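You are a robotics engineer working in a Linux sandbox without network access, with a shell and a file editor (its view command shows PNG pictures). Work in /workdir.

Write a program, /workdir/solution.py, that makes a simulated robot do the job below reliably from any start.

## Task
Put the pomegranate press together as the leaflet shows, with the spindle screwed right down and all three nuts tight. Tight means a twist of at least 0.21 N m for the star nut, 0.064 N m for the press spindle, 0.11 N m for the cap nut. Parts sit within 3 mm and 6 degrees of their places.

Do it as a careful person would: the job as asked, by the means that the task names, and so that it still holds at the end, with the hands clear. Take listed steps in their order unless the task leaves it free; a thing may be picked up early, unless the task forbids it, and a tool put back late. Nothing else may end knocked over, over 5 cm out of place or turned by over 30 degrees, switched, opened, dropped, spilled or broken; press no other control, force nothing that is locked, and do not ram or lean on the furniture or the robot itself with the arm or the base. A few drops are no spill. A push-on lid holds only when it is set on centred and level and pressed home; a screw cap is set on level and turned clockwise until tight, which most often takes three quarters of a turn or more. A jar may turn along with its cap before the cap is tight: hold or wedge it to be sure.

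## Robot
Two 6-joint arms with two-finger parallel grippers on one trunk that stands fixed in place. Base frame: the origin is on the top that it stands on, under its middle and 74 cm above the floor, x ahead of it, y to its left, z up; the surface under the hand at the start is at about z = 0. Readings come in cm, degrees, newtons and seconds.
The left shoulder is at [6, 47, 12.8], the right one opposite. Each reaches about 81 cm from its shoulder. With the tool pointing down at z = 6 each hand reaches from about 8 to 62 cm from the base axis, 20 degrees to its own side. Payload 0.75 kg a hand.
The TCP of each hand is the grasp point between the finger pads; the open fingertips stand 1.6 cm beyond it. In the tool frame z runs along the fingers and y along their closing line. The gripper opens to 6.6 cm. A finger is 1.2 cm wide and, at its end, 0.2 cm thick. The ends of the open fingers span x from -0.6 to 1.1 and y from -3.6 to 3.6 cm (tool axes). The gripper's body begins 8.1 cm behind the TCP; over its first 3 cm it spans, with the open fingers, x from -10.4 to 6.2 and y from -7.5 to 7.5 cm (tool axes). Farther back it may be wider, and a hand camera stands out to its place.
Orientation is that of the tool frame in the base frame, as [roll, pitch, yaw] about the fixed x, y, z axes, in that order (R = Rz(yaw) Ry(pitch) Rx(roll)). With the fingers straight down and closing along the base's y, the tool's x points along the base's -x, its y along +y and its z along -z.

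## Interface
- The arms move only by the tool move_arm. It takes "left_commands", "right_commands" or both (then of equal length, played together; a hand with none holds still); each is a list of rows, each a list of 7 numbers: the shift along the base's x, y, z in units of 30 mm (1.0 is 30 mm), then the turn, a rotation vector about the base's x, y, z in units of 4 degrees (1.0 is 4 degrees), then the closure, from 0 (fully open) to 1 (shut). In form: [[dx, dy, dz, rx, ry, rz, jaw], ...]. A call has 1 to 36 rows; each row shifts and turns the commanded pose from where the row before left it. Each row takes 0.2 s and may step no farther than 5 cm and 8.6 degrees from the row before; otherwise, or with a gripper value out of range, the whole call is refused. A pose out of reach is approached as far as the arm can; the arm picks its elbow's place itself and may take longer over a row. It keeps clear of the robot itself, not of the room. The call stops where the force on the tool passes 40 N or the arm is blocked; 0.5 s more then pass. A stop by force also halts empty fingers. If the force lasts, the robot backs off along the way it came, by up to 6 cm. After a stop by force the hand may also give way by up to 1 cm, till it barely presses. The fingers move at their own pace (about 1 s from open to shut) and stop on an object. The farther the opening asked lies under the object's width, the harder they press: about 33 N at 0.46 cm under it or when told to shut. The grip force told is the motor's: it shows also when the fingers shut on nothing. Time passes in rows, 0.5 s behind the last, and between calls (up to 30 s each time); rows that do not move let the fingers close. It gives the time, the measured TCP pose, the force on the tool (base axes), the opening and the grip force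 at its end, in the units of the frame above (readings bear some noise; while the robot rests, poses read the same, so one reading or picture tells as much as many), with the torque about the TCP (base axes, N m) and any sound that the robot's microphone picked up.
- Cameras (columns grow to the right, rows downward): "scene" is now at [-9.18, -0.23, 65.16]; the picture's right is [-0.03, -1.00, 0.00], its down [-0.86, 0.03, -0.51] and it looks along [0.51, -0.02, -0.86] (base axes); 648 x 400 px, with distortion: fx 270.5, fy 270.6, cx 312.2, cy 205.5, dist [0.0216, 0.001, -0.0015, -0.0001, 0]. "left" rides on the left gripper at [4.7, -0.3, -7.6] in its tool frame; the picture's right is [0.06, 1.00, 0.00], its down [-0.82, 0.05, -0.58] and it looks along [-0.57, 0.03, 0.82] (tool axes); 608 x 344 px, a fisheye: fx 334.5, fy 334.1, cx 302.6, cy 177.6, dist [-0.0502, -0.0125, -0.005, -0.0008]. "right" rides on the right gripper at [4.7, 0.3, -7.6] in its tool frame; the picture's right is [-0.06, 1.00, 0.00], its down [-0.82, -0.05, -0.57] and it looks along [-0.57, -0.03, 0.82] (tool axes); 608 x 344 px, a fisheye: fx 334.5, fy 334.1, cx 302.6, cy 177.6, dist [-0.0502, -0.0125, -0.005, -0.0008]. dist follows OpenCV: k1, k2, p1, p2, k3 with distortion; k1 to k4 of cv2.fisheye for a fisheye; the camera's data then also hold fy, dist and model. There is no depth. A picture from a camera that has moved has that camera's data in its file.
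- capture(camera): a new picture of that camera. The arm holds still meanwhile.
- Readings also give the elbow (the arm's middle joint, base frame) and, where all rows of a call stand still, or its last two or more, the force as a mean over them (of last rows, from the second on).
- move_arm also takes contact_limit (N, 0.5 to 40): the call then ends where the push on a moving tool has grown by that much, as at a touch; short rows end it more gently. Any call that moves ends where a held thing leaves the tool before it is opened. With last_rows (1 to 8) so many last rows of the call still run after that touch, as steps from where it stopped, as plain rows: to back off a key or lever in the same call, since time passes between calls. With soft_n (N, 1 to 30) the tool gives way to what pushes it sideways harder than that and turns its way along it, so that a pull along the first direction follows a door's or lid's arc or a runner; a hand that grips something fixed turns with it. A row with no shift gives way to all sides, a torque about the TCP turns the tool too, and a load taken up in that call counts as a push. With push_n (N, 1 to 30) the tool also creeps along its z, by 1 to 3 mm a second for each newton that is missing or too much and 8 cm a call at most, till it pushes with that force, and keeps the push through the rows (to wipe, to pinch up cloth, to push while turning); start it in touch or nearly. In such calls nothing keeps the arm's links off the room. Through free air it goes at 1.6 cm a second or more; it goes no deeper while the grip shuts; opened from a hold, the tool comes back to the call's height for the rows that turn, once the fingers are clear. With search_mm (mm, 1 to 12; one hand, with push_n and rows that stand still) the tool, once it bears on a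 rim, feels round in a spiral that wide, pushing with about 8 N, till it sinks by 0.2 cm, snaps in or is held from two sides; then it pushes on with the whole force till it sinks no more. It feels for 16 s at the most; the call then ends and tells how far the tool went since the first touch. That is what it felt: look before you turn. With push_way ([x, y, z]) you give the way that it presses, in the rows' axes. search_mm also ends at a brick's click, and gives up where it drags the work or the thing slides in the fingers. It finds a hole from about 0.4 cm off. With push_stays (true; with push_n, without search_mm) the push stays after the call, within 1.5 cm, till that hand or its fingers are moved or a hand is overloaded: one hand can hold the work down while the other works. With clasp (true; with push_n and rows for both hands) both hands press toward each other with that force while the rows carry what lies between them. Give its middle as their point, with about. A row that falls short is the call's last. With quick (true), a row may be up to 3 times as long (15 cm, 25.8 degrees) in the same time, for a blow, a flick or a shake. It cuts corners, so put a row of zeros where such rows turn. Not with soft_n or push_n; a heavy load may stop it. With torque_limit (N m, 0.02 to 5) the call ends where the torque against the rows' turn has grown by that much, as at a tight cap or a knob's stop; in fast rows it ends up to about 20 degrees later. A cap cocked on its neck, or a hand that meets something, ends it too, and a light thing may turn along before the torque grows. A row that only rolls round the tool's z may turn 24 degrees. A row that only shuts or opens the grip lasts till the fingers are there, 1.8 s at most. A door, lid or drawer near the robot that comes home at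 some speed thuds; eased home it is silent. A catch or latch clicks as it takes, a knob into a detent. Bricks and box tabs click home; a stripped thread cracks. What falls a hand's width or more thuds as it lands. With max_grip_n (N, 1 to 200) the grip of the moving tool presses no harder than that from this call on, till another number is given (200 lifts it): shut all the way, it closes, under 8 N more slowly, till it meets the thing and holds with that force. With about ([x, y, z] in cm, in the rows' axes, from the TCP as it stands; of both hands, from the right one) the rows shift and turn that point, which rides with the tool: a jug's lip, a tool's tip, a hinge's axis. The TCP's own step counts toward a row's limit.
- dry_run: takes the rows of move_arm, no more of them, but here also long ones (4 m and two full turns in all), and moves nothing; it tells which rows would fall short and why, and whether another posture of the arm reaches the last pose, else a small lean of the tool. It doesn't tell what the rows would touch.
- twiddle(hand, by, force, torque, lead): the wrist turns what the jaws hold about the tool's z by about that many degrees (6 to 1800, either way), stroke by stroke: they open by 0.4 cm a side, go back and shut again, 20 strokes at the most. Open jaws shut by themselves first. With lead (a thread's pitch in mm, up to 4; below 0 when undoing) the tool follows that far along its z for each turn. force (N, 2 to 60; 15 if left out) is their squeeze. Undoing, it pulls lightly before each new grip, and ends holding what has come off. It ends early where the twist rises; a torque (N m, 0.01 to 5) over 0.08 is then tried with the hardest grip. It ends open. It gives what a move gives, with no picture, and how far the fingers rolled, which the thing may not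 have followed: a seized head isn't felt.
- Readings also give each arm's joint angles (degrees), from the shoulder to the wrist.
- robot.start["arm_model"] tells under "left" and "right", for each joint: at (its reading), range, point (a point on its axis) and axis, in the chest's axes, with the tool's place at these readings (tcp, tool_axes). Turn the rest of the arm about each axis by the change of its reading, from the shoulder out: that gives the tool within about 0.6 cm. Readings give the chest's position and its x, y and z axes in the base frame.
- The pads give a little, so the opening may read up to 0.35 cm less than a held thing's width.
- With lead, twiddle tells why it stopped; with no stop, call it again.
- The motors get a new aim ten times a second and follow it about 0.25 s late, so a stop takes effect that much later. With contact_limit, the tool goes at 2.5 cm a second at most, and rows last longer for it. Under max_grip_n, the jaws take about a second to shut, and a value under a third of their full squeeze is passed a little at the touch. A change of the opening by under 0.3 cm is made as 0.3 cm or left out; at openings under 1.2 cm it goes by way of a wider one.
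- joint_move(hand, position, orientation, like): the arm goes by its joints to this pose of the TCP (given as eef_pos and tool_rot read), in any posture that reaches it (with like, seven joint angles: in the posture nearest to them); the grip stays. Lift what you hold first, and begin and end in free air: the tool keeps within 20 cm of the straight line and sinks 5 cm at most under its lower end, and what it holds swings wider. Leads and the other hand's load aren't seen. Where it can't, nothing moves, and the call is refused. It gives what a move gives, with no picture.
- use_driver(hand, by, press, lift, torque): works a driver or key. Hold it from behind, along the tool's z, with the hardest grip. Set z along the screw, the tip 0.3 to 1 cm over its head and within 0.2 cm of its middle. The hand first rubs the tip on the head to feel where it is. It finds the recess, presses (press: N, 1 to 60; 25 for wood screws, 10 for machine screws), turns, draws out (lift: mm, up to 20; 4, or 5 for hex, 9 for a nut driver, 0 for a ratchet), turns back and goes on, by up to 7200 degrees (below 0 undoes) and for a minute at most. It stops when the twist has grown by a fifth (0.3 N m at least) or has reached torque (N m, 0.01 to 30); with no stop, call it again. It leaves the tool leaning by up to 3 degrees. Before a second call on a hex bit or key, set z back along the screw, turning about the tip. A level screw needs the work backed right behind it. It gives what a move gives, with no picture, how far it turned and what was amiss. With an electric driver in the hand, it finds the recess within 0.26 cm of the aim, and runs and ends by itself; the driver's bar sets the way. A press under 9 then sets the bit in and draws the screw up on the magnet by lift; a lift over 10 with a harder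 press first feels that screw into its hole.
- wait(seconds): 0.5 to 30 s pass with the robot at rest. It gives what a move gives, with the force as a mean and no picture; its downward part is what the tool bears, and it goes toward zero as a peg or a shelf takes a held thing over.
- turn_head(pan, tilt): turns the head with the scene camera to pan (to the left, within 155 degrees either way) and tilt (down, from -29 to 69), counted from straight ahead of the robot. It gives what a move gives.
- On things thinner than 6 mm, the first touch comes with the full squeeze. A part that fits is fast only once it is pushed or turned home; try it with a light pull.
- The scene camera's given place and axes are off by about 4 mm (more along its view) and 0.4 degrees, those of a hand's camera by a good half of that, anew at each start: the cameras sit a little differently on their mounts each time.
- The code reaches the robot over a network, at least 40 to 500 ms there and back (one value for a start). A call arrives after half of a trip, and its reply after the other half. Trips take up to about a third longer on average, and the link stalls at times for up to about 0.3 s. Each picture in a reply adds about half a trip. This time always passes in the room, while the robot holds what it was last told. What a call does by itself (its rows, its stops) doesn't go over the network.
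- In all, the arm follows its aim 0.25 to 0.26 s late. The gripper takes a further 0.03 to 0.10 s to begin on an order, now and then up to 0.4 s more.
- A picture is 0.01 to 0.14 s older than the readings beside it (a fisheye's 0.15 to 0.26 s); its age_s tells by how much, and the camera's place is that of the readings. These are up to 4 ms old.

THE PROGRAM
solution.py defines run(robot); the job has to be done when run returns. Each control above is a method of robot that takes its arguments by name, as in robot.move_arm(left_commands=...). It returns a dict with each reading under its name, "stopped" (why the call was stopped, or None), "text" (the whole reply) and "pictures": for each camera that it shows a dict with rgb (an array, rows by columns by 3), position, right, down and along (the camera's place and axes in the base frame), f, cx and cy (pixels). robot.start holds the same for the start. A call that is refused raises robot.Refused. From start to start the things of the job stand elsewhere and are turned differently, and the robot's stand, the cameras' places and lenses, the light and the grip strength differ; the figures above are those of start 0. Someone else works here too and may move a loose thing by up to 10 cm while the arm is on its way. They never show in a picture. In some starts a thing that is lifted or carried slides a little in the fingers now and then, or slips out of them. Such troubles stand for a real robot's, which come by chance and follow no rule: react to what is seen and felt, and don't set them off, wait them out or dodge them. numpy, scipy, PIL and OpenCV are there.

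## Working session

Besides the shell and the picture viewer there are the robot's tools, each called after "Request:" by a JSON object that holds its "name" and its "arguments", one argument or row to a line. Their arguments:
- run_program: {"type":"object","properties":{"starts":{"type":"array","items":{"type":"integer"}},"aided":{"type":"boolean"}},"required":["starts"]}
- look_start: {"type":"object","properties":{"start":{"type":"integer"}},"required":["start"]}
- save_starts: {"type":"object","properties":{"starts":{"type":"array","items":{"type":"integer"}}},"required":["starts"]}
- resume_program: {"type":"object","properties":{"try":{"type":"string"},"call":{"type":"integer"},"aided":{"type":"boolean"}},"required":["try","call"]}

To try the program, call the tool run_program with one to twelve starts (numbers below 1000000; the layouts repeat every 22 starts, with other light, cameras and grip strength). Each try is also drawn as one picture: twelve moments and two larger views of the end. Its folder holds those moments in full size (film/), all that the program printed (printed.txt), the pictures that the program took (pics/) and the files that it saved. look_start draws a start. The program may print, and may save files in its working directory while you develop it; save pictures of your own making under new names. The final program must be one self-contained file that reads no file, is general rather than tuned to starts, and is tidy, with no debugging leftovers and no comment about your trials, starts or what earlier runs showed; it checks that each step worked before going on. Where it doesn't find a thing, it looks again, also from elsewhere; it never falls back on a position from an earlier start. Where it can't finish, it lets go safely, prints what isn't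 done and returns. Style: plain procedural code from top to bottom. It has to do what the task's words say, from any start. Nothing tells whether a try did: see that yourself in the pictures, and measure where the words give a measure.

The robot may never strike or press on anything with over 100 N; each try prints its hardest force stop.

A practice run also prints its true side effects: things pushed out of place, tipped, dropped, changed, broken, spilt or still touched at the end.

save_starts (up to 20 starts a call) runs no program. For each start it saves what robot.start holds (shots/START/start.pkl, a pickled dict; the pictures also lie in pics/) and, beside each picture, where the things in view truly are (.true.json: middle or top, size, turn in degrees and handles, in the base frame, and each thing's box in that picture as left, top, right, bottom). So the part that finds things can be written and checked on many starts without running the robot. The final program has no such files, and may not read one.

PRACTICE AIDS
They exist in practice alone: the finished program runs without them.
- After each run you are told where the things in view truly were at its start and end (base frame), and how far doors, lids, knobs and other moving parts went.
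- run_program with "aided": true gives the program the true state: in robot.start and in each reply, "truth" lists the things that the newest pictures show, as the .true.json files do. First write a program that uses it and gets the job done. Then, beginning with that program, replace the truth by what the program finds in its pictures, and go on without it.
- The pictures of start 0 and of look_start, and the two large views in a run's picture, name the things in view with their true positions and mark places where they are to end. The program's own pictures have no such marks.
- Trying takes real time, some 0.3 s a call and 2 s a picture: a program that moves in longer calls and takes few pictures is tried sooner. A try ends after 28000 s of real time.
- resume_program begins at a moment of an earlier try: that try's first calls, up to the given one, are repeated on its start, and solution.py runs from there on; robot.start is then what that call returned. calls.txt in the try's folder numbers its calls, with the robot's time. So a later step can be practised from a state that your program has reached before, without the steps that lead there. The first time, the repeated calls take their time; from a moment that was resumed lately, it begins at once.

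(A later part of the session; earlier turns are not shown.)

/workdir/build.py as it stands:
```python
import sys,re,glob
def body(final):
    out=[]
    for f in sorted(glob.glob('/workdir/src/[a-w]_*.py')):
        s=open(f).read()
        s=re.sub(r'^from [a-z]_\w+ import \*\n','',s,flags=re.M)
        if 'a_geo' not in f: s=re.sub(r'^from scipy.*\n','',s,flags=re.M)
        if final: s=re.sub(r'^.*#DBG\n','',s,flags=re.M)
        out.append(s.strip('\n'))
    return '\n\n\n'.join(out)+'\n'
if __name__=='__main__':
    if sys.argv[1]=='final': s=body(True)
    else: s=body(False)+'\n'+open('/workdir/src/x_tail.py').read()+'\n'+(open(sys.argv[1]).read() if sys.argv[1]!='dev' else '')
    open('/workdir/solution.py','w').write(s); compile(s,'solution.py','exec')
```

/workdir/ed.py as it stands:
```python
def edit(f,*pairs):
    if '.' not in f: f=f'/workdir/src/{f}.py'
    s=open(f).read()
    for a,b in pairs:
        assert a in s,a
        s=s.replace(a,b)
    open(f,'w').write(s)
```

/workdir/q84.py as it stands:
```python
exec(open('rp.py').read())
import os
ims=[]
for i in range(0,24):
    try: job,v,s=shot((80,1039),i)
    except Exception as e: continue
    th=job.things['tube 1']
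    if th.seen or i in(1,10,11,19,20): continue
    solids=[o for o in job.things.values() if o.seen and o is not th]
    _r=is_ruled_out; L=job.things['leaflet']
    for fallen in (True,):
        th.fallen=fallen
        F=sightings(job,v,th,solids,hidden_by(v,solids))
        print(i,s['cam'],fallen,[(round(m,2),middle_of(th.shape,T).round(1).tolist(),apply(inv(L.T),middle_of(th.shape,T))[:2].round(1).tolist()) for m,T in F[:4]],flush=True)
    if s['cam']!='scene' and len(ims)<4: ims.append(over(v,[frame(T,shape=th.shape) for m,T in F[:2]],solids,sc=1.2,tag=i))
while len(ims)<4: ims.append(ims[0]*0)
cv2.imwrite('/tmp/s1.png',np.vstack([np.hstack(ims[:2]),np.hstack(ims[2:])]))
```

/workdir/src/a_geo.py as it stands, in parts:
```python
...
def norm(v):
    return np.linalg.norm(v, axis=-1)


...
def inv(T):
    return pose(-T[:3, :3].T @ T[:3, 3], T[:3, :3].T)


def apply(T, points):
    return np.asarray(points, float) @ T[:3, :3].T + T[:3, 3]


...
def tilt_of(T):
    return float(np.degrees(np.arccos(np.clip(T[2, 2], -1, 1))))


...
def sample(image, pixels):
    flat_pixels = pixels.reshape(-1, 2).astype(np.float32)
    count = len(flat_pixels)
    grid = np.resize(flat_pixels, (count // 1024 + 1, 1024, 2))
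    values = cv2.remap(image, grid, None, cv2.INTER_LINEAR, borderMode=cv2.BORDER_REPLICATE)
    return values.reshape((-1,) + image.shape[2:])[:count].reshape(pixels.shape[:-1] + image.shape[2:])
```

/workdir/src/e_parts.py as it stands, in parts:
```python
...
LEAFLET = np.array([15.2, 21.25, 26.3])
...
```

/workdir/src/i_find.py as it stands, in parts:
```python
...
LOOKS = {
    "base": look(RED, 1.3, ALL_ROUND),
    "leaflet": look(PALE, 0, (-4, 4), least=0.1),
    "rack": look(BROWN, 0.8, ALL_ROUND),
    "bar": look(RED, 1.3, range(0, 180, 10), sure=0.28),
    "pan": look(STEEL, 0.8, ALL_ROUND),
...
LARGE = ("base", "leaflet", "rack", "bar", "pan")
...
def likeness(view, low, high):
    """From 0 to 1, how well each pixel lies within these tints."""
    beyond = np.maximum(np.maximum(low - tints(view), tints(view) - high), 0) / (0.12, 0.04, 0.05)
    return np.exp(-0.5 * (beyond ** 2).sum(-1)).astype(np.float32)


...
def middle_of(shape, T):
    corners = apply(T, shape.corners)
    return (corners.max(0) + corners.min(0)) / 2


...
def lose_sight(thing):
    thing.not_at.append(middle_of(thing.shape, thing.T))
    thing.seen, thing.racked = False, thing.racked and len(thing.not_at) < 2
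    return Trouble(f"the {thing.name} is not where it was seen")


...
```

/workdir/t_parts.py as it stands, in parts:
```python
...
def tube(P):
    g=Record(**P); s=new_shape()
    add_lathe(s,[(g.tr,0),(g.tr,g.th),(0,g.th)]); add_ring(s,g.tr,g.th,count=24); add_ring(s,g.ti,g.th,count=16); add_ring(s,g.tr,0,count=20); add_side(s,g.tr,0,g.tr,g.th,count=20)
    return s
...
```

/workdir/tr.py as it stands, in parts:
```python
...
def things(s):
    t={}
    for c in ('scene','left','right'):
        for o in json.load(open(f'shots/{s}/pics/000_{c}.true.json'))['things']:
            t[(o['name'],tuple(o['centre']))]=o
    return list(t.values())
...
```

```bash
cd /workdir; for d in runs/081*; do echo $d; grep -vE "^   (down)|seated 0.00|^  File|^    |survey" $d/log.txt | cut -c1-180 | head -60; done
```

```text
runs/081_start1039
  sweep ['tube 1'] {'tube 1': 0.32}
  examined 0.15 [51.38 14.47  2.41] 104 [(0.13, 101), (0.11, 104), (0.13, 101), (0.1, 68), (0.1, 111), (0.11, 91), (0.15, 104), (0.11, 90)]
Trouble: the tube 1 is not where it was seen.
  ? call 17 shot 5 t 754.2 est [45.76  3.29  0.88] [([42.0, -17.2, 0.7], 90), ([59.0, -27.7, 0.8], 0)]
  sweep ['tube 1'] {}
  sweep ['tube 1'] {}
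  sweep ['tube 1'] {'tube 1': 0.33}
  examined 0.34 [ 58.   -17.9    1.63] 90 [(0.0, 79), (0.0, 79), (0.0, 80), (0.0, 77), (0.0, 90), (0.34, 90), (0.17, 95), (0.0, 85)]
  grasp -9
  handover right -9 None
Trouble: there is no room to take the tube 1.
  ? call 37 shot 13 t 843.5 est [ 53.45 -17.75   1.62] [([42.0, -17.2, 0.7], 90), ([59.0, -27.7, 0.8], 0)]
TypeError: can't multiply sequence by non-int of type 'numpy.bool'
```

```bash
cd /workdir; tail -12 runs/081_start1039/log.txt | cut -c1-160; grep -nE '[])"] \* [(a-z]' src/[a-w]_*.py | grep -vE 'np\.|\(1, 1, 0\)' | grep -E '\] \*|" \*|\) \* \(' | cut -c1-190; grep -n "def tilt_of" -A3 src/a_geo.py; grep -n "def search" -A32 src/d_fit.py | grep -n return; cat > /tmp/ed7.py <<'E'
from ed import edit
edit('i_find',
 ('''    coloured = sample(likeness(view, LOOKS[kind].low, LOOKS[kind].high), grid)[seen].sum()
    coloured /= max(seen.sum(), 0.5 * inside.sum(), 1)
''','''    coloured = sample(likeness(view, LOOKS[kind].low, LOOKS[kind].high), grid)[seen].sum()
    coloured = min(coloured * (1.6 if kind == "tube" else 1), seen.sum()) / max(seen.sum(), 0.5 * inside.sum(), 1)
'''),
 ('''float(min(coloured * (1.6 if kind == "tube" else 1), 1) * bare)''','float(coloured * bare)'))
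E
PYTHONPATH=/workdir python /tmp/ed7.py; sed -e 's/(80,1039)/(81,1039)/; s/i in(1,10,11,19,20)/s["cam"]=="scene"/' q84.py > q85.py; timeout 100 python q85.py | cut -c1-200
```

```text
    assign(job, view, [thing for thing in job.things.values()
    ~~~~~~^^^^^^^^^^^^^^^^^^^^^^^^^^^^^^^^^^^^^^^^^^^^^^^^^^^
                       if is_loose(thing) and not thing.racked and thing.kind not in LARGE + ("spindle",)])
                       ^^^^^^^^^^^^^^^^^^^^^^^^^^^^^^^^^^^^^^^^^^^^^^^^^^^^^^^^^^^^^^^^^^^^^^^^^^^^^^^^^^^^
  File "solution.py", line 1630, in assign
    for score, T in sightings(job, view, thing, solids, hidden)[::-1]:
                    ~~~~~~~~~^^^^^^^^^^^^^^^^^^^^^^^^^^^^^^^^^^
  File "solution.py", line 1601, in sightings
    homes = [job.things["base"]] * (thing.fallen or not racked) + [rack] * bool(racked)
            ~~~~~~~~~~~~~~~~~~~~~^~~~~~~~~~~~~~~~~~~~~~~~~~~~~~
TypeError: can't multiply sequence by non-int of type 'numpy.bool'

src/a_geo.py:124:                     y * s + k[2] * (r2 + 2 * y * y) + 2 * k[3] * x * y], -1) * lens.f + lens.c
src/b_solid.py:68:        reach = r0 + (r1 - r0) * (eye[2] - z0) / (z1 - z0)
src/b_solid.py:99:            met = level & (t > 0) & ((r - r0) * (r - r1) <= 0)
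src/b_solid.py:108:                met = ~level & (t > 0) & ((z - z0) * (z - z1) <= 0)
src/c_arm.py:46:    return forward(arm.side, q + arm.errors[:6] + arm.errors[6:] * (q - JOINT_MIDDLE) / 100)
src/d_fit.py:62:                  normals=unit(along[index])[:, ::-1] * (1, -1))
src/f_room.py:110:    path = [motor_angles(arm, pose(start[:3, 3] + (goal - start)[:3, 3] * t, rot(turn * t) @ start[:3, :3]))
src/g_move.py:115:    row = [0.0, 0.0, 0.0, *map(float, arm.aim[:3, 2] * degrees / count / 4), float(arm.jaw)]
src/g_move.py:117:    return play(job, arm, [row] * count, **options)
src/g_move.py:131:    aims += [aims[-1]] * 2 + [path[-1] - arm.sag] * free
src/g_move.py:136:        arm.play -= surprise * ways[-1] * (0.05 + 0.15 * BEARS_WEIGHT)
src/h_look.py:22:        pixels = project(lens, apply(inv(mount), (outline + (0, gap / 2, 0)) * (1, sign, 1)))
src/h_look.py:145:        spread = [min(norm((q - v) * (2, 2, 1, 2, 1, 0.5)) for v in visited) for q, _ in poses]
src/i_find.py:77:            drift = blurred(view.tints[::4, ::4] * bare, 6) / (blurred(bare, 6)[..., None] + 0.05)
src/i_find.py:157:    return SHAPES.get("upturned " * int(is_upturned(T)) + thing.kind, SHAPES[thing.kind])
src/i_find.py:344:        found += [(score / 3, T)] * (score > 0.42)
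src/i_find.py:350:    poses += [thing.T] * (thing.seen and thing.measured and thing.kind != "spindle")
src/i_find.py:358:            homes = [job.things["base"]] * (thing.fallen or not racked) + [rack] * bool(racked)
src/i_find.py:359:            far = min(norm(T[:3, 3] - home.T[:3, 3]) / 65 * home.seen for home in homes) * (thing.kind not in LARGE)
src/i_find.py:462:    finds = [(0.5, thing.T)] * thing.measured
src/j_take.py:91:    room = surroundings(job, arm, [thing] + [pan] * pan.done, spec.opening, load=False)
src/k_put.py:28:    nods = range(-60, 61, 10) if flips else (4, -4, 9, -9, 15, -15) * (thin or touched)
src/k_put.py:43:    for turn in (-9, -6, -3, 3, 6, 9) * (thing.kind == "pan"):
src/k_put.py:275:    return base.T[:3, :2] @ face.T[:2, 3] * clear
src/k_put.py:355:            thing.T = raised(thing.T, max(height, 0) * (thing.kind in THREADS))
src/k_put.py:393:        heights += [T[2, 3] - thing.seat[2]] * bool(trusted)
src/l_move.py:167:    room = surroundings(job, arm, [job.things["bar"]] * (0 in grasps), opening)
82:def tilt_of(T):
83-    return float(np.degrees(np.arccos(np.clip(T[2, 2], -1, 1))))
84-
85-
2 right True [(0.31, [47.7, 7.4, 0.9], [-5.4, 3.9]), (0.25, [42.2, -13.3, 0.8], [-10.5, -16.8]), (0.12, [50.3, 4.4, 0.7], [-2.7, 1.0]), (0.11, [52.3, -34.2, 0.7], [-0.1, -37.6])]
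8 right True [(0.1, [58.8, 47.0, 0.8], [4.9, 43.7]), (0.09, [36.4, 41.5, 1.2], [-17.3, 37.8]), (0.08, [38.2, 40.8, 1.2], [-15.5, 37.2]), (0.08, [30.8, 38.3, 0.6], [-22.9, 34.5])]
9 right True [(0.05, [67.6, 48.8, 0.2], [13.8, 45.7]), (0.03, [60.5, 49.2, 0.2], [6.6, 45.9]), (0.03, [60.7, 49.4, 0.1], [6.8, 46.2]), (0.03, [60.7, 49.5, 0.1], [6.8, 46.3])]
10 right True [(0.32, [42.3, -13.1, 0.8], [-10.5, -16.7]), (0.2, [58.6, -18.6, 1.3], [5.9, -21.9]), (0.12, [59.3, -22.1, 5.2], [6.7, -25.4]), (0.1, [51.6, 7.9, 0.7], [-1.5, 4.5])]
```

View /tmp/s1.png

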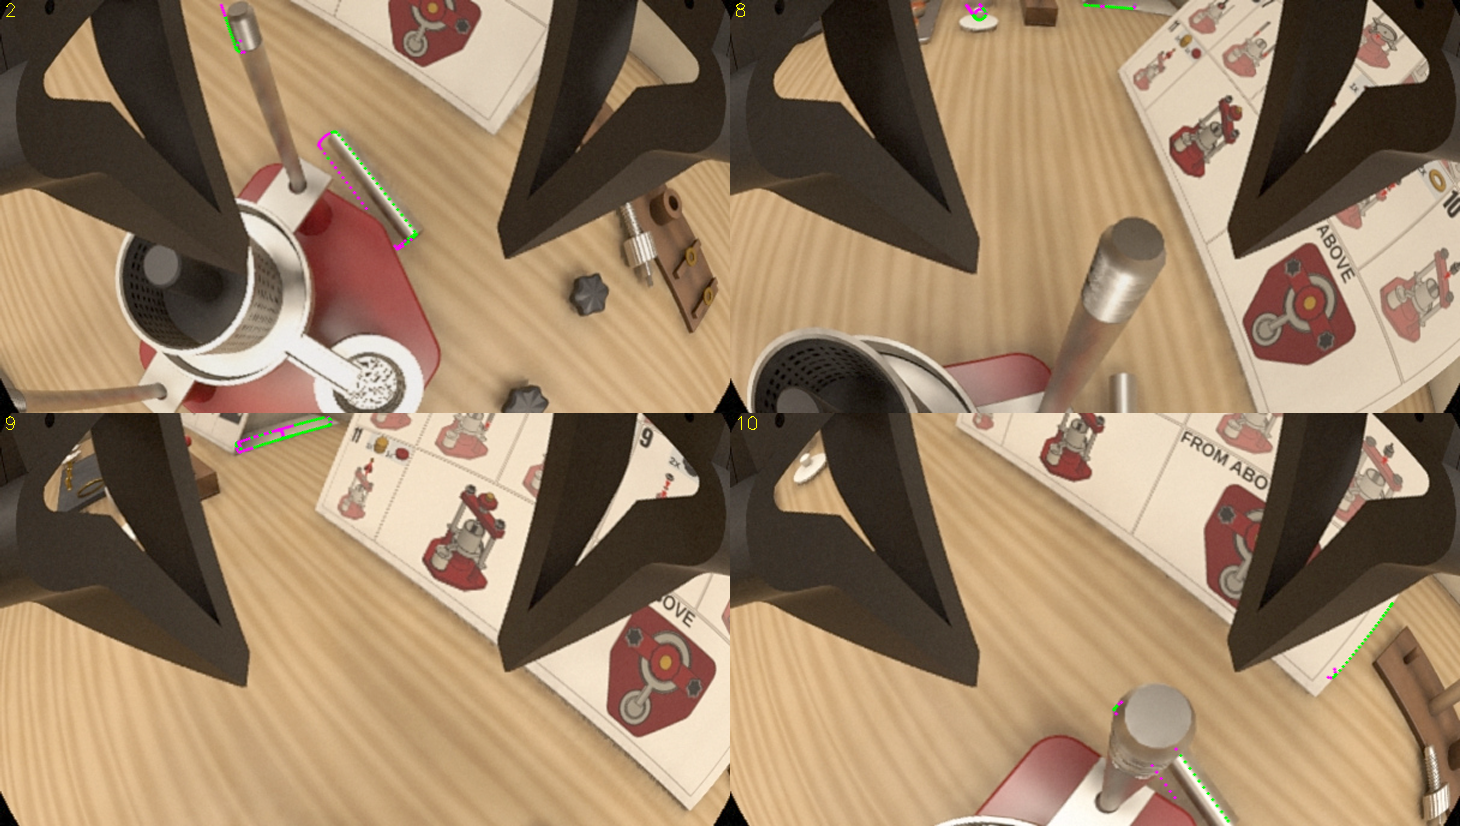

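```bash
cd /workdir && grep -n "fallen\|\.seen\b\|\.measured" src/*.py | head -60 && sed -n 325,400p src/i_find.py
```

```text
src/f_room.py:70:    posts = ROBOT_POSTS + [post for thing in job.things.values() if thing.seen
src/g_move.py:65:        thing.T, thing.parent, thing.seen = flat(*world(thing)[:2, 3]), None, False
src/g_move.py:66:        thing.fallen = may_lie_askew(thing)
src/i_find.py:163:    leeway = (0.4, 3, 3) if thing.fallen else (0.1, 0.3, 0.3)
src/i_find.py:179:def fallen_poses(view, thing, T, solids, radius):
src/i_find.py:180:    """Matches and poses for a fallen part, the best first. It may lie on something, lean on it or have tipped."""
src/i_find.py:309:        on_rack = np.all(np.abs(apply(inv(rack.T), places[:, :3])[:, :2] + (0.5, 0)) < (12.4, 3.4), axis=1) & rack.seen
src/i_find.py:340:    if thing.fallen:
src/i_find.py:347:        poses = [raised(T, height) for T, height in poses if height <= (LOW if thing.fallen else spec.perch)][:7]
src/i_find.py:348:    racked = [rack.T @ pose(place) for place in RACK_PLACES.get(thing.kind, []) if rack.seen]
src/i_find.py:350:    poses += [thing.T] * (thing.seen and thing.measured and thing.kind != "spindle")
src/i_find.py:353:        if thing.fallen and rank < 3:
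src/i_find.py:354:            match, T = fallen_poses(view, thing, T, solids, 1.5)[0]
src/i_find.py:358:            homes = [job.things["base"]] * (thing.fallen or not racked) + [rack] * bool(racked)
src/i_find.py:359:            far = min(norm(T[:3, 3] - home.T[:3, 3]) / 65 * home.seen for home in homes) * (thing.kind not in LARGE)
src/i_find.py:371:                thing.T, thing.seen = rack.T @ pose(place), rack.seen
src/i_find.py:376:    if not (thing.seen and thing.measured) or 2.5 < norm((T - thing.T)[:2, 3]) < 12:
src/i_find.py:377:        thing.T, thing.seen, thing.measured = T, True, False
src/i_find.py:382:    solids = [other for other in job.things.values() if other.seen and not any(other is thing for thing in things)]
src/i_find.py:392:                options[row, column] = score * (1.5 if thing.seen and norm((T - thing.T)[:2, 3]) < 2 else 1), T
src/i_find.py:404:    known = [thing for thing in job.things.values() if thing.seen] + robot_solids()
src/i_find.py:435:        if kind == "base" and thing.seen:
src/i_find.py:437:        elif is_loose(thing) and not (kind == "leaflet" and thing.seen):
src/i_find.py:441:        if is_loose(thing) and thing.seen:
src/i_find.py:451:    thing.seen, thing.racked = False, thing.racked and len(thing.not_at) < 2
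src/i_find.py:456:    return thing.kind == "spindle" and thing.seen and tilt_of(thing.T) > 45
src/i_find.py:462:    finds = [(0.5, thing.T)] * thing.measured
src/i_find.py:467:        if rack.seen and norm(middle - rack.T[:3, 3]) < 14:
src/i_find.py:476:            thing.T, thing.measured = T, True
src/i_find.py:493:    spots += [thing.T[:3, 3] * (1, 1, 0) for thing in things if not thing.seen and thing.T[0, 3] < job.wall]
src/i_find.py:495:        lost = [thing for thing in things if not thing.seen]
src/j_take.py:133:    return [other for other in job.things.values() if other is not thing and other.seen
src/j_take.py:138:    """Finds out from two sides how a part that has fallen lies. Upside down counts only where it fits well."""
src/j_take.py:146:        fits = fallen_poses(view, thing, thing.T, others, 2.8)[:4]
src/j_take.py:156:    thing.fallen, thing.measured = tilt_of(standing) > 4 or standing[2, 3] > 0.5, True
src/j_take.py:157:    thing.T = T if thing.fallen else flat(*standing[:2, 3], 0, yaw_of(standing)) @ rest
src/j_take.py:166:        washer.T, washer.measured, washer.racked = T, True, False
src/j_take.py:183:    thing.T, thing.measured = T, True
src/j_take.py:248:        thing.fallen |= is_loose(thing) and thing.kind in TIPS_TO and may_lie_askew(thing)
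src/j_take.py:260:    thing.racked = thing.measured = thing.fallen = False
src/k_put.py:358:    thing.T, thing.parent, thing.seen = thing.holder.T @ T, None, match > 0.22
src/k_put.py:359:    thing.measured, thing.fallen, thing.done = thing.seen, may_lie_askew(thing) and not thing.seen, False
src/l_move.py:7:    others = [other for other in job.things.values() if other.seen and not any(other is thing for thing in things)
src/l_move.py:36:    thing.seen = False
src/l_move.py:38:    thing.seen = True
src/l_move.py:110:    thing.measured = True
src/m_run.py:13:                       racked=kind in ("tube", "washer"), fallen=False, hemmed_in=0.0, not_at=[], failed=[], done=False)
src/m_run.py:30:        if pan == 0 or not all(job.things[kind].seen for kind in LARGE):
src/m_run.py:32:    print('  survey', job.scores, [name for name, thing in job.things.items() if not thing.seen])  #DBG
src/m_run.py:46:    for other in [view.camera] + [thing for thing in job.things.values() if thing is not base and thing.seen]:
src/m_run.py:59:    if not all(job.things[kind].seen for kind in ("base", "leaflet", "rack")):
src/m_run.py:61:    if not base.seen:
src/m_run.py:63:    print('  survey', job.scores, [name for name, thing in job.things.items() if not thing.seen])  #DBG
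src/m_run.py:78:    if not thing.seen:
src/m_run.py:80:        thing.fallen = thing.kind != "spindle" and not thing.fallen
src/m_run.py:93:        plain = not (thing.lying or thing.fallen or thing.kind == "washer") and thing.T[2, 3] < 0.5
src/m_run.py:105:            thing.fallen = True
src/m_run.py:120:    if not thing.seen:
src/m_run.py:122:    if thing.fallen:
src/m_run.py:132:        if thing.measured:
    plain = shows(view, pixels) & (sample(hidden_by(view, solids + robot_solids()).astype(np.float32), pixels) < 0.5)
    return spot_spindle(job, view, spots[keep][plain.all(1)]) if plain.all(1).any() else (0.0, thing.T)


def is_ruled_out(job, thing, T):
    """A thing can't be where a close look has missed it, nor within the leaflet, whose edge looks much like a tube."""
    leaflet, middle = job.things["leaflet"], middle_of(thing.shape, T)
    deep, aside, _ = apply(inv(leaflet.T), middle)
    within = thing.kind not in LARGE and -0.4 < deep < LEAFLET[0] + 0.5 and abs(aside) < LEAFLET[1] + 0.5
    return within or any(norm((middle - place)[:2]) < 1.2 for place in thing.not_at)


def sightings(job, view, thing, solids, hidden):
    """Where the view may show the thing, as (score, pose), the likeliest first."""
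    spec, rack, found, poses = LOOKS[thing.kind], job.things["rack"], [], []
    if thing.fallen:
        hidden = hidden_by(view, [other for other in solids if other is not rack and other is not thing.holder])
    if thing.kind == "spindle":
        score, T = lying_spindle(job, view, thing, [other for other in solids if other is not rack])
        found += [(score / 3, T)] * (score > 0.42)
    else:
        poses = [(T, height_under(T, thing.shape, solids)) for T in coloured_places(job, view, thing.kind, hidden)]
        poses = [raised(T, height) for T, height in poses if height <= (LOW if thing.fallen else spec.perch)][:7]
    racked = [rack.T @ pose(place) for place in RACK_PLACES.get(thing.kind, []) if rack.seen]
    poses += [T for T in racked if not height_under(T, thing.shape, [other for other in solids if other is not rack])]
    poses += [thing.T] * (thing.seen and thing.measured and thing.kind != "spindle")
    turns = (-5, 5) if len(spec.turns) > 1 else ANY_TURN.get(thing.kind, (0,))
    for rank, T in enumerate(poses):
        if thing.fallen and rank < 3:
            match, T = fallen_poses(view, thing, T, solids, 1.5)[0]
        else:
            match, T = match_on_table(view, thing, T, solids, 9 if thing.kind == "leaflet" else 1.2, turns)
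        if not is_ruled_out(job, thing, T):
            homes = [job.things["base"]] * (thing.fallen or not racked) + [rack] * bool(racked)
            far = min(norm(T[:3, 3] - home.T[:3, 3]) / 65 * home.seen for home in homes) * (thing.kind not in LARGE)
            found.append((match * colour_match(view, thing.kind, T, solids, job.edge) / (1 + 2 * far ** 4), T))
    return sorted(found, key=lambda sighting: -sighting[0])


def stock_rack(job):
    """Puts the tubes and washers that have not left the rack on their places there."""
    rack = job.things["rack"]
    for kind in ("tube", "washer"):
        for number, place in enumerate(RACK_PLACES[kind], 1):
            thing = job.things[f"{kind} {number}"]
            if thing.racked:
                thing.T, thing.seen = rack.T @ pose(place), rack.seen


def note_place(thing, T):
    """Takes over where a thing is seen. A place measured from close by yields only to one it may be moved to."""
    if not (thing.seen and thing.measured) or 2.5 < norm((T - thing.T)[:2, 3]) < 12:
        thing.T, thing.seen, thing.measured = T, True, False


def assign(job, view, things):
    """Gives each of these things the sighting that suits all of them best, if there is one."""
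    solids = [other for other in job.things.values() if other.seen and not any(other is thing for thing in things)]
    hidden = hidden_by(view, solids)
    places, options = [], {}
    for row, thing in enumerate(things):
        spec = LOOKS[thing.kind]
        for score, T in sightings(job, view, thing, solids, hidden)[::-1]:
            ray = unit(np.r_[middle_of(thing.shape, T)[:2], spec.level] - world(view.camera)[:3, 3])
            column = next((k for k, place in enumerate(places) if norm(place - ray) < 0.028), len(places))
            places[column:column + 1] = [ray]
            if score > spec.least:
                options[row, column] = score * (1.5 if thing.seen and norm((T - thing.T)[:2, 3]) < 2 else 1), T
    job.scores = {things[r].name: round(s, 2) for (r, c), (s, _) in sorted(options.items(), key=lambda o: o[1][0])}  #DBG
    worth = np.zeros((len(things), len(places) + len(things)))
    for key, (score, _) in options.items():
        worth[key] = score
    for key in zip(*linear_sum_assignment(-worth)):
        if key in options:
            note_place(things[key[0]], options[key][1])
```

```bash
cd /workdir && sed -n 400,520p src/i_find.py && grep -n "def examine" -A75 src/j_take.py
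```

```text
def map_clutter(job, view):
    """Posts over all that is neither bare table nor a known thing, as high as the head's view allows it to be."""
    known = [thing for thing in job.things.values() if thing.seen] + robot_solids()
    strange = (likeness(view, *WOOD) < 0.1) & ~maximum_filter(binary_fill_holes(hidden_by(view, known)), 9)
    strange = cv2.morphologyEx(strange.astype(np.float32), cv2.MORPH_OPEN, np.ones((3, 3)))
    ground = lattice((0, 70), (job.edge + 3, 58), (0, 0), 1.5)
    filled = np.array([sample(strange, pixels_of(view, ground + UP * z)) > 0.4 for z in range(27)])
    heights = np.cumprod(filled, axis=0).sum(0)
    job.clutter = [(x, y, 1.1, top if top > 24 else min(top + 1, 9)) for (x, y, _), top in zip(ground, heights) if top]
    job.clutter += [(x, job.edge - 17, 6, 14) for x in range(14, 75, 6)]


def head_view(job, pan=0):
    command(job, "turn_head", pan=pan, tilt=56)
    picture = job.robot.capture(camera="scene")["pictures"]["scene"]
    return make_view(picture, frame(shifted(camera_pose(picture), job.head_shift)), job.wood["scene"])


def follow_base(job, view, radius, turns):
    """Finds the base, with the parts on it, near its last place. Gives the match."""
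    base = job.things["base"]
    base.prior, base.sigma = base.T, np.array([radius, radius, 0.1, 0.3, 0.3, 10])
    match = search(view, base, with_parts(job, base), [], radius, turns)
    base.T, base.sigma = flat(*base.T[:2, 3], 0, yaw_of(base.T)), np.zeros(6)
    return match


def survey(job, view):
    """Finds what is on the table in a picture of the head's camera."""
    solids, job.edge = [], table_edge(view)
    job.wall = wall_foot(view, job.edge) - 1
    for kind in LARGE:
        thing = job.things[kind]
        if kind == "base" and thing.seen:
            follow_base(job, view, 11, range(-24, 25, 6))
        elif is_loose(thing) and not (kind == "leaflet" and thing.seen):
            for score, T in sightings(job, view, thing, solids, hidden_by(view, solids))[:1]:
                if score > LOOKS[kind].least:
                    note_place(thing, T)
        if is_loose(thing) and thing.seen:
            solids += with_parts(job, thing)
    stock_rack(job)
    assign(job, view, [thing for thing in job.things.values()
                       if is_loose(thing) and not thing.racked and thing.kind not in LARGE + ("spindle",)])
    map_clutter(job, view)


def lose_sight(thing):
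    thing.not_at.append(middle_of(thing.shape, thing.T))
    thing.seen, thing.racked = False, thing.racked and len(thing.not_at) < 2
    return Trouble(f"the {thing.name} is not where it was seen")


def is_lying_spindle(thing):
    return thing.kind == "spindle" and thing.seen and tilt_of(thing.T) > 45


def measure_spindle(job, arm, thing):
    """Looks straight down on the lying spindle, and on the rack if that is near. Faint finds count if they agree."""
    rack, middle = job.things["rack"], middle_of(thing.shape, thing.T)
    finds = [(0.5, thing.T)] * thing.measured
    for distance, side in ((16, 0), (20, 50), (14, -50)):
        steep = tool_pose(middle, bearing(middle - SHOULDER[arm.side]) + side, -30)
        bring_camera(job, arm, middle, distance, steep, lean_cost=1.0)
        view = hand_view(job, arm)
        if rack.seen and norm(middle - rack.T[:3, 3]) < 14:
            match, T = match_on_table(view, rack, rack.T, [], 1.5, (-2, 2))
            print('  rack', round(match, 2), as_six(inv(rack.T) @ T))  #DBG
            rack.T = flat(*T[:2, 3], 0, yaw_of(T)) if match > 0.3 else rack.T
            stock_rack(job)
        score, T = spot_spindle(job, view, middle + lattice((-4, 4), (-4, 4), (0, 0), 0.5))
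        print('  spindle', round(score, 2), middle_of(thing.shape, T), round(bearing(T[:3, 2])))  #DBG
        support = [other for other, U in finds if norm(as_six(inv(T) @ U) / np.repeat((0.7, 12), 3)) < 1]
        if score > 0.53 or score + max(support, default=0) > 0.79:
            thing.T, thing.measured = T, True
            return
        finds.append((score, T))
    raise lose_sight(thing)


def looking_arm(job, point):
    """The arm for a look at this point, with its fingers and the other arm out of the way."""
    arm, other = (job.arms[side] for side in ("left", "right")[::1 if point[1] > 12 else -1])
    park(job, other)
    set_gap(job, arm, FULL_GAP)
    return arm


def sweep(job, things, count):
    """Looks for things with the hands' cameras, first round the places where they are likeliest."""
    spots = [*lattice((6, 60), (job.edge + 8, 8), (0, 0), 14), *lattice((20, 60), (20, 34), (0, 0), 14)]
    spots += [thing.T[:3, 3] * (1, 1, 0) for thing in things if not thing.seen and thing.T[0, 3] < job.wall]
    for _ in range(count):
        lost = [thing for thing in things if not thing.seen]
        if not lost or not spots:
            break
        likeliest = lost[0].T[:3, 3] if lost[0].T[0, 3] < job.wall else job.things["rack"].T[:3, 3] + (3, 8, 0)
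        spot = spots.pop(int(np.argmin(norm(np.array(spots) - likeliest))))
        try:
            arm = looking_arm(job, spot)
            bring_camera(job, arm, spot, 27, tool_pose(spot, bearing(spot - SHOULDER[arm.side]), -15))
            assign(job, hand_view(job, arm), lost)
            print('  sweep', [thing.name for thing in lost], job.scores)  #DBG
            for thing in filter(is_lying_spindle, lost):
                measure_spindle(job, arm, thing)
        except Trouble:
            continue
137:def examine(job, thing):
138-    """Finds out from two sides how a part that has fallen lies. Upside down counts only where it fits well."""
139-    middle, others, views, found = middle_of(thing.shape, thing.T), neighbours(job, thing), [], []
140-    arm, rest = looking_arm(job, middle), LOOKS[thing.kind].rest
141-    for side in (-45, 45):
142-        bring_camera(job, arm, middle, 18, tool_pose(middle, bearing(middle - SHOULDER[arm.side]) + side))
143-        views.append(hand_view(job, arm))
144-    park(job, job.arms["left"])
145-    for view, second in (views, views[::-1]):
146-        fits = fallen_poses(view, thing, thing.T, others, 2.8)[:4]
147-        if "upturned " + thing.kind in PARTS:
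148-            fits.append(match_on_table(view, thing, resting(thing.shape, nod(180), middle[:2]), others, 2.8))
149-        for match, T in fits:
150-            found.append((np.sqrt(match * match_on_table(second, thing, T, others, 0.8)[0]), T))
151-    match, T = best_of([(match, T) for match, T in found if match > 0.3 or not is_upturned(T)])
152-    print('  examined', round(match, 2), middle_of(thing.shape, T), round(tilt_of(T)), [(round(m, 2), round(tilt_of(U))) for m, U in found])  #DBG
153-    if match < 0.8 * LOOKS[thing.kind].sure:
154-        raise lose_sight(thing)
155-    standing = T @ inv(rest)
156-    thing.fallen, thing.measured = tilt_of(standing) > 4 or standing[2, 3] > 0.5, True
157-    thing.T = T if thing.fallen else flat(*standing[:2, 3], 0, yaw_of(standing)) @ rest
158-
159-
160-def check_perch(view, washer, others, radius, match):
161-    """A washer that has slid off its rib fits the picture clearly better on the rack's board or on the table."""
162-    fits = [match_on_table(view, washer, raised(washer.T, height - washer.T[2, 3]), others, radius)
163-            for height in (0, BOARD) if height < washer.T[2, 3] - 0.4]
164-    lower_match, T = best_of(fits)
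165-    if lower_match > 1.2 * max(match, LOOKS["washer"].sure):
166-        washer.T, washer.measured, washer.racked = T, True, False
167-        raise Trouble(f"the {washer.name} lies lower than expected")
168-
169-
170-def measure_loose(job, arm, thing, radius, turns=(0,)):
171-    """Fits a loose part to a new picture; it counts as lost if it isn't there.
172-
173-    Glare, or the fingers' shade once they are round it, may hide its colour."""
174-    view, others = hand_view(job, arm), neighbours(job, thing)
175-    match, T = match_on_table(view, thing, thing.T, others, radius, turns)
176-    if thing.kind == "washer" and radius > 1 and not thing.lying:
177-        check_perch(view, thing, others, radius, match)
178-    colour = colour_match(view, thing.kind, T, others, job.edge)
179-    print('  look', round(match, 2), round(colour, 2), (T - thing.T)[:3, 3], round(wrap(yaw_of(T) - yaw_of(thing.T))))  #DBG
180-    wrong_colour = match * colour < 0.03 and match < 0.45 and radius > 0.5
181-    if match < (LOOKS[thing.kind].sure if radius > 1 else 0.12) or wrong_colour:
182-        raise lose_sight(thing)
183-    thing.T, thing.measured = T, True
184-
185-
186-def look_closely(job, arm, thing, T):
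187-    """Measures the part from a pose like the one that is to take it."""
188-    set_gap(job, arm, FULL_GAP)
189-    if is_lying_spindle(thing):
190-        return measure_spindle(job, arm, thing)
191-    size = np.ptp(apply(thing.T, thing.shape.corners), axis=0).max()
192-    looking_down = T @ nod(max(0, 125 - tilt_of(T @ arm.mount)))
193-    bring_camera(job, arm, middle_of(thing.shape, thing.T), 13 + 0.5 * size, looking_down)
194-    if tilt_of(thing.T) > 20:
195-        turns = (-10, -5, 0, 5, 10, 173, 180, 187)
196-    else:
197-        turns = (0,) if thing.kind in ROUND else ANY_TURN.get(thing.kind, (-10, -5, 0, 5, 10))
198-    measure_loose(job, arm, thing, 2.8, turns)
199-
200-
201-def no_hold(thing):
202-    """Each time there is no hold, the fingers may come closer to the neighbours. In the end the sighting is doubted."""
203-    thing.hemmed_in += 0.25
204-    if thing.hemmed_in > 1:
205-        thing.hemmed_in = 0.25
206-        lose_sight(thing)
207-    return Trouble(f"there is no room to take the {thing.name}")
208-
209-
210-def take(job, arm, thing, spec, T):
211-    """Looks at the part, grips it with the tool at about this pose, and lifts it."""
212-    grasp = inv(thing.T) @ T
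```

```bash
cd /workdir && PYTHONPATH=/workdir python - <<'E'
from ed import edit
edit('j_take',
 ("thing.fallen, thing.measured = tilt_of(standing) > 4 or standing[2, 3] > 0.5, True",
  "thing.fallen, thing.measured = bool(tilt_of(standing) > 4 or standing[2, 3] > 0.5), True"),
 ("    if match < 0.8 * LOOKS[thing.kind].sure:\n        raise lose_sight(thing)\n    standing",
  "    if match < 0.8 * LOOKS[thing.kind].sure or is_in_leaflet(job, thing, T):\n        raise lose_sight(thing)\n    standing"))
edit('k_put', ("None, match > 0.22", "None, bool(match > 0.22)"))
edit('i_find',
 ('''def is_ruled_out(job, thing, T):
    """A thing can't be where a close look has missed it, nor within the leaflet, whose edge looks much like a tube."""
    leaflet, middle = job.things["leaflet"], middle_of(thing.shape, T)
    deep, aside, _ = apply(inv(leaflet.T), middle)
    within = thing.kind not in LARGE and -0.4 < deep < LEAFLET[0] + 0.5 and abs(aside) < LEAFLET[1] + 0.5
    return within or any(norm((middle - place)[:2]) < 1.2 for place in thing.not_at)
''','''def is_in_leaflet(job, thing, T):
    """The leaflet's edges look much like a tube."""
    deep, aside, _ = apply(inv(job.things["leaflet"].T), middle_of(thing.shape, T))
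    return thing.kind not in LARGE and -0.4 < deep < LEAFLET[0] + 0.5 and abs(aside) < LEAFLET[1] + 1.2


def is_ruled_out(job, thing, T):
    """A thing can't be where a close look has missed it, nor within the leaflet."""
    middle = middle_of(thing.shape, T)
    return is_in_leaflet(job, thing, T) or any(norm((middle - place)[:2]) < 1.2 for place in thing.not_at)
'''),
 ('poses += [thing.T] * (thing.seen and thing.measured and thing.kind != "spindle")',
  'poses += [thing.T] * bool(thing.seen and thing.measured and thing.kind != "spindle")'),
 ('[job.things["base"]] * (thing.fallen or not racked)', '[job.things["base"]] * bool(thing.fallen or not racked)'),
 ('finds = [(0.5, thing.T)] * thing.measured', 'finds = [(0.5, thing.T)] * bool(thing.measured)'))
E
grep -n "\] \* (\|\] \* [a-z]" src/*.py | grep -v "np\.\|#DBG" | head -40; grep -n "def may_lie_askew" -A6 src/*.py; python -c "import numpy; print(numpy.__version__); print([1]*(numpy.float64(1)>0))"; sed -n 70,150p src/m_run.py
```

```text
src/a_geo.py:124:                     y * s + k[2] * (r2 + 2 * y * y) + 2 * k[3] * x * y], -1) * lens.f + lens.c
src/c_arm.py:46:    return forward(arm.side, q + arm.errors[:6] + arm.errors[6:] * (q - JOINT_MIDDLE) / 100)
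src/d_fit.py:62:                  normals=unit(along[index])[:, ::-1] * (1, -1))
src/f_room.py:110:    path = [motor_angles(arm, pose(start[:3, 3] + (goal - start)[:3, 3] * t, rot(turn * t) @ start[:3, :3]))
src/g_move.py:115:    row = [0.0, 0.0, 0.0, *map(float, arm.aim[:3, 2] * degrees / count / 4), float(arm.jaw)]
src/g_move.py:117:    return play(job, arm, [row] * count, **options)
src/g_move.py:131:    aims += [aims[-1]] * 2 + [path[-1] - arm.sag] * free
src/g_move.py:136:        arm.play -= surprise * ways[-1] * (0.05 + 0.15 * BEARS_WEIGHT)
src/i_find.py:77:            drift = blurred(view.tints[::4, ::4] * bare, 6) / (blurred(bare, 6)[..., None] + 0.05)
src/i_find.py:348:        found += [(score / 3, T)] * (score > 0.42)
src/i_find.py:354:    poses += [thing.T] * bool(thing.seen and thing.measured and thing.kind != "spindle")
src/i_find.py:362:            homes = [job.things["base"]] * bool(thing.fallen or not racked) + [rack] * bool(racked)
src/i_find.py:466:    finds = [(0.5, thing.T)] * bool(thing.measured)
src/i_find.py:497:    spots += [thing.T[:3, 3] * (1, 1, 0) for thing in things if not thing.seen and thing.T[0, 3] < job.wall]
src/j_take.py:91:    room = surroundings(job, arm, [thing] + [pan] * pan.done, spec.opening, load=False)
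src/k_put.py:275:    return base.T[:3, :2] @ face.T[:2, 3] * clear
src/k_put.py:393:        heights += [T[2, 3] - thing.seat[2]] * bool(trusted)
src/l_move.py:13:        xy = apply(move, own[:, :3] * (1, 1, 0))[:, :2]
src/l_move.py:109:    thing.T, thing.parent, arm.load = shifted(place, (world(thing) - place)[:3, 3] * (1, 1, 0)), None, None
src/l_move.py:167:    room = surroundings(job, arm, [job.things["bar"]] * (0 in grasps), opening)
src/l_move.py:197:    base.T = towed(base.T, rod, (hand_pose(arm) - T)[:3, 3] * (1, 1, 0))
src/m_run.py:44:    shift, base.T = (measured - base.T)[:3, 3] * (1, 1, 0), measured
src/g_move.py:26:def may_lie_askew(thing):
src/g_move.py-27-    return thing.kind not in ("spindle", "washer")
src/g_move.py-28-
src/g_move.py-29-
src/g_move.py-30-def turn_on_seat(thing):
src/g_move.py-31-    turn = yaw_of(inv(thing.holder.T) @ world(thing))
src/g_move.py-32-    return round(turn / thing.spec.turn) * thing.spec.turn if is_keyed(thing) else turn
2.3.5
    map_clutter(job, view)


def find(job, thing):
    """Looks for a part that has not been seen yet, or was not where it had been. If in vain, it may have tipped."""
    if thing.kind != "spindle":
        look_round(job)
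    sweep(job, [thing], 28)
    if not thing.seen:
        thing.not_at.clear()
        thing.fallen = thing.kind != "spindle" and not thing.fallen
        raise Trouble(f"the {thing.name} is not to be found")
    look_round(job)


def move_aside(job, thing, score):
    """Takes the part to a place on the table where the right hand gets a better hold of it, if there is one."""
    right, left = job.arms["right"], job.arms["left"]
    park(job, right)
    giver = left if thing.T[1, 3] > -10 else right
    if not giver.calibrated:
        calibrate_mount(job, giver)
        base, place = thing.holder, thing.holder.T
        plain = not (thing.lying or thing.fallen or thing.kind == "washer") and thing.T[2, 3] < 0.5
        calibrate_arm(job, giver, thing if plain else base, 5)
        base.T = place
    better, way = choose_handover(job, giver, thing, thing.spec)
    if thing.kind == "spindle" or (thing.kind in SECOND_HOLDS and better <= 0):
        better, way = best_of([(better, way), choose_handover(job, giver, thing, SECOND_HOLDS[thing.kind])])
    print('  handover', giver.side, round(better, 2), way and (way[0].width, way[2][:2, 3]))  #DBG
    if better > max(score, 0):
        spec, T, place = way
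        take(job, giver, thing, spec, T)
        set_down(job, giver, place)
        if thing.upturned:
            thing.fallen = True
            examine(job, thing)
        set_goal(thing)
        park(job, left)


def confirm(job, thing):
    """Makes sure from close by that the part is where it was seen."""
    middle = middle_of(thing.shape, thing.T)
    arm = looking_arm(job, middle)
    look_closely(job, arm, thing, tool_pose(middle, bearing(middle - SHOULDER[arm.side])))


def fetch(job, arm, thing):
    """Gets the part into the hand, so that it can be put on its seat."""
    if not thing.seen:
        find(job, thing)
    if thing.fallen:
        examine(job, thing)
    set_goal(thing)
    job.clutter = [post for post in job.clutter if norm(post[:2] - middle_of(thing.shape, thing.T)[:2]) > 5]
    score, T = choose_grasp(job, arm, thing, thing.T)
    print('  grasp', round(score, 2))  #DBG
    if score < 0.6:
        move_aside(job, thing, score)
        score, T = choose_grasp(job, arm, thing, thing.T)
    if score <= 0:
        if thing.measured:
            draw_base_off(job, arm, thing)
        else:
            confirm(job, thing)
        raise no_hold(thing)
    take(job, arm, thing, thing.spec, T)


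def take_off(job, arm, thing):
    """Takes a part that is in the way off the base again, and stands it on the table."""
    thing.T, thing.parent, thing.measured, thing.done = world(thing), None, True, False
    fetch(job, arm, thing)
    free_hands(job)


def left_over(job):
    return [job.things[name] for name in STEPS if not job.things[name].done]

Traceback (most recent call last):
  File "<string>", line 1, in <module>
    import numpy; print(numpy.__version__); print([1]*(numpy.float64(1)>0))
                                                  ~~~^^~~~~~~~~~~~~~~~~~~~
TypeError: can't multiply sequence by non-int of type 'numpy.bool'
```

```bash
cd /workdir && PYTHONPATH=/workdir python - <<'E'
from ed import edit
edit('i_find', ("found += [(score / 3, T)] * (score > 0.42)", "found += [(score / 3, T)] * bool(score > 0.42)"))
E
grep -n "\.done *=\|done *,.*=" src/*.py; sed -n 150,260p src/m_run.py; cat e21.py | head -40; python build.py e21.py
```

```text
src/j_take.py:91:    room = surroundings(job, arm, [thing] + [pan] * pan.done, spec.opening, load=False)
src/k_put.py:359:    thing.measured, thing.fallen, thing.done = thing.seen, may_lie_askew(thing) and not thing.seen, False
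src/m_run.py:142:    thing.T, thing.parent, thing.measured, thing.done = world(thing), None, True, False
src/m_run.py:168:    thing.done = True

def fit_next_part(job):
    """Goes on with the first part that is not fitted, from wherever it is now: on the table or on its seat."""
    arm, thing = job.arms["right"], left_over(job)[0]
    draw_base_near(job, arm)
    if is_loose(thing):
        if thing.kind == "catcher" and thing.fallen:
            check_seated(job, arm, job.things["cup"])
        for other in [job.things[name] for name in IN_THE_WAY.get(thing.kind, ())]:
            if other.seen and world(other)[2, 3] > 1:
                take_off(job, arm, other)
        fetch(job, arm, thing)
        put_on(job, arm)
    check_seated(job, arm, thing)
    if thing.kind == "pan":
        check_seated(job, arm, job.things["catcher"])
    if thing.kind in THREADS:
        screw_down(job, arm, thing)
    thing.done = True


def free_hands(job):
    """Stands whatever is still held on the table, and takes the hands away."""
    for arm in job.arms.values():
        if arm.load is not None:
            put_aside(job, arm)
        elif arm.jaw == 1:
            set_gap(job, arm, min(arm.gap + 1.2, FULL_GAP))
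        if clearance(surroundings(job, arm), hand_pose(arm)) < 0.5:
            rise(job, arm, 3.5)
        park(job, arm)


def keep_trying(job, step):
    """Does a step, and after trouble begins it afresh. False if it does not work."""
    for attempt in range(10):
        try:
            if attempt:
                free_hands(job)
                look_round(job)
            step(job)
            return True
        except Trouble as trouble:
            print(f"Trouble: {trouble}.")
            debug_trouble(job, *left_over(job)[:1])  #DBG
    return False


def run(robot):
    job = new_job(robot)
    if keep_trying(job, get_ready):
        mark(job, 'ready')  #DBG
        for _ in range(len(STEPS) + 6):
            if not left_over(job) or not keep_trying(job, fit_next_part):
                break
            mark(job, [name for name in STEPS if job.things[name].done][-1])  #DBG
    keep_trying(job, free_hands)
    missing = ", ".join(thing.name for thing in left_over(job))
    print(f"Not fitted: {missing}." if missing else "The press is put together.")
def exp(robot):
    tube=robot.start['time']>690; CAP[0]=robot.start['time']+(300 if tube else 380)
    job=restore(robot,'076_start1039' if tube else '075_start1041','ready'); job.reply=robot.start
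    command(job,'wait',seconds=0.5)
    for a in job.arms.values(): lose_aim(a); a.jaw=max(1-a.gap/FULL_GAP,0)
    th=job.things['tube 1' if tube else 'catcher']; th.fallen=True; th.seen=th.measured=False
    if tube:
        th.T=flat(45,-15)@LOOKS['tube'].rest
        job.things['spindle'].T=shifted(pickle.load(open('/workdir/v/spindles.pkl','rb'))[5],(0,0,0))
    for a in job.arms.values(): regain_aim(job,a)
    look_round(job)
    if keep_trying(job,fit_next_part): mark(job,th.name)
def run(robot): logged(exp,robot)
```

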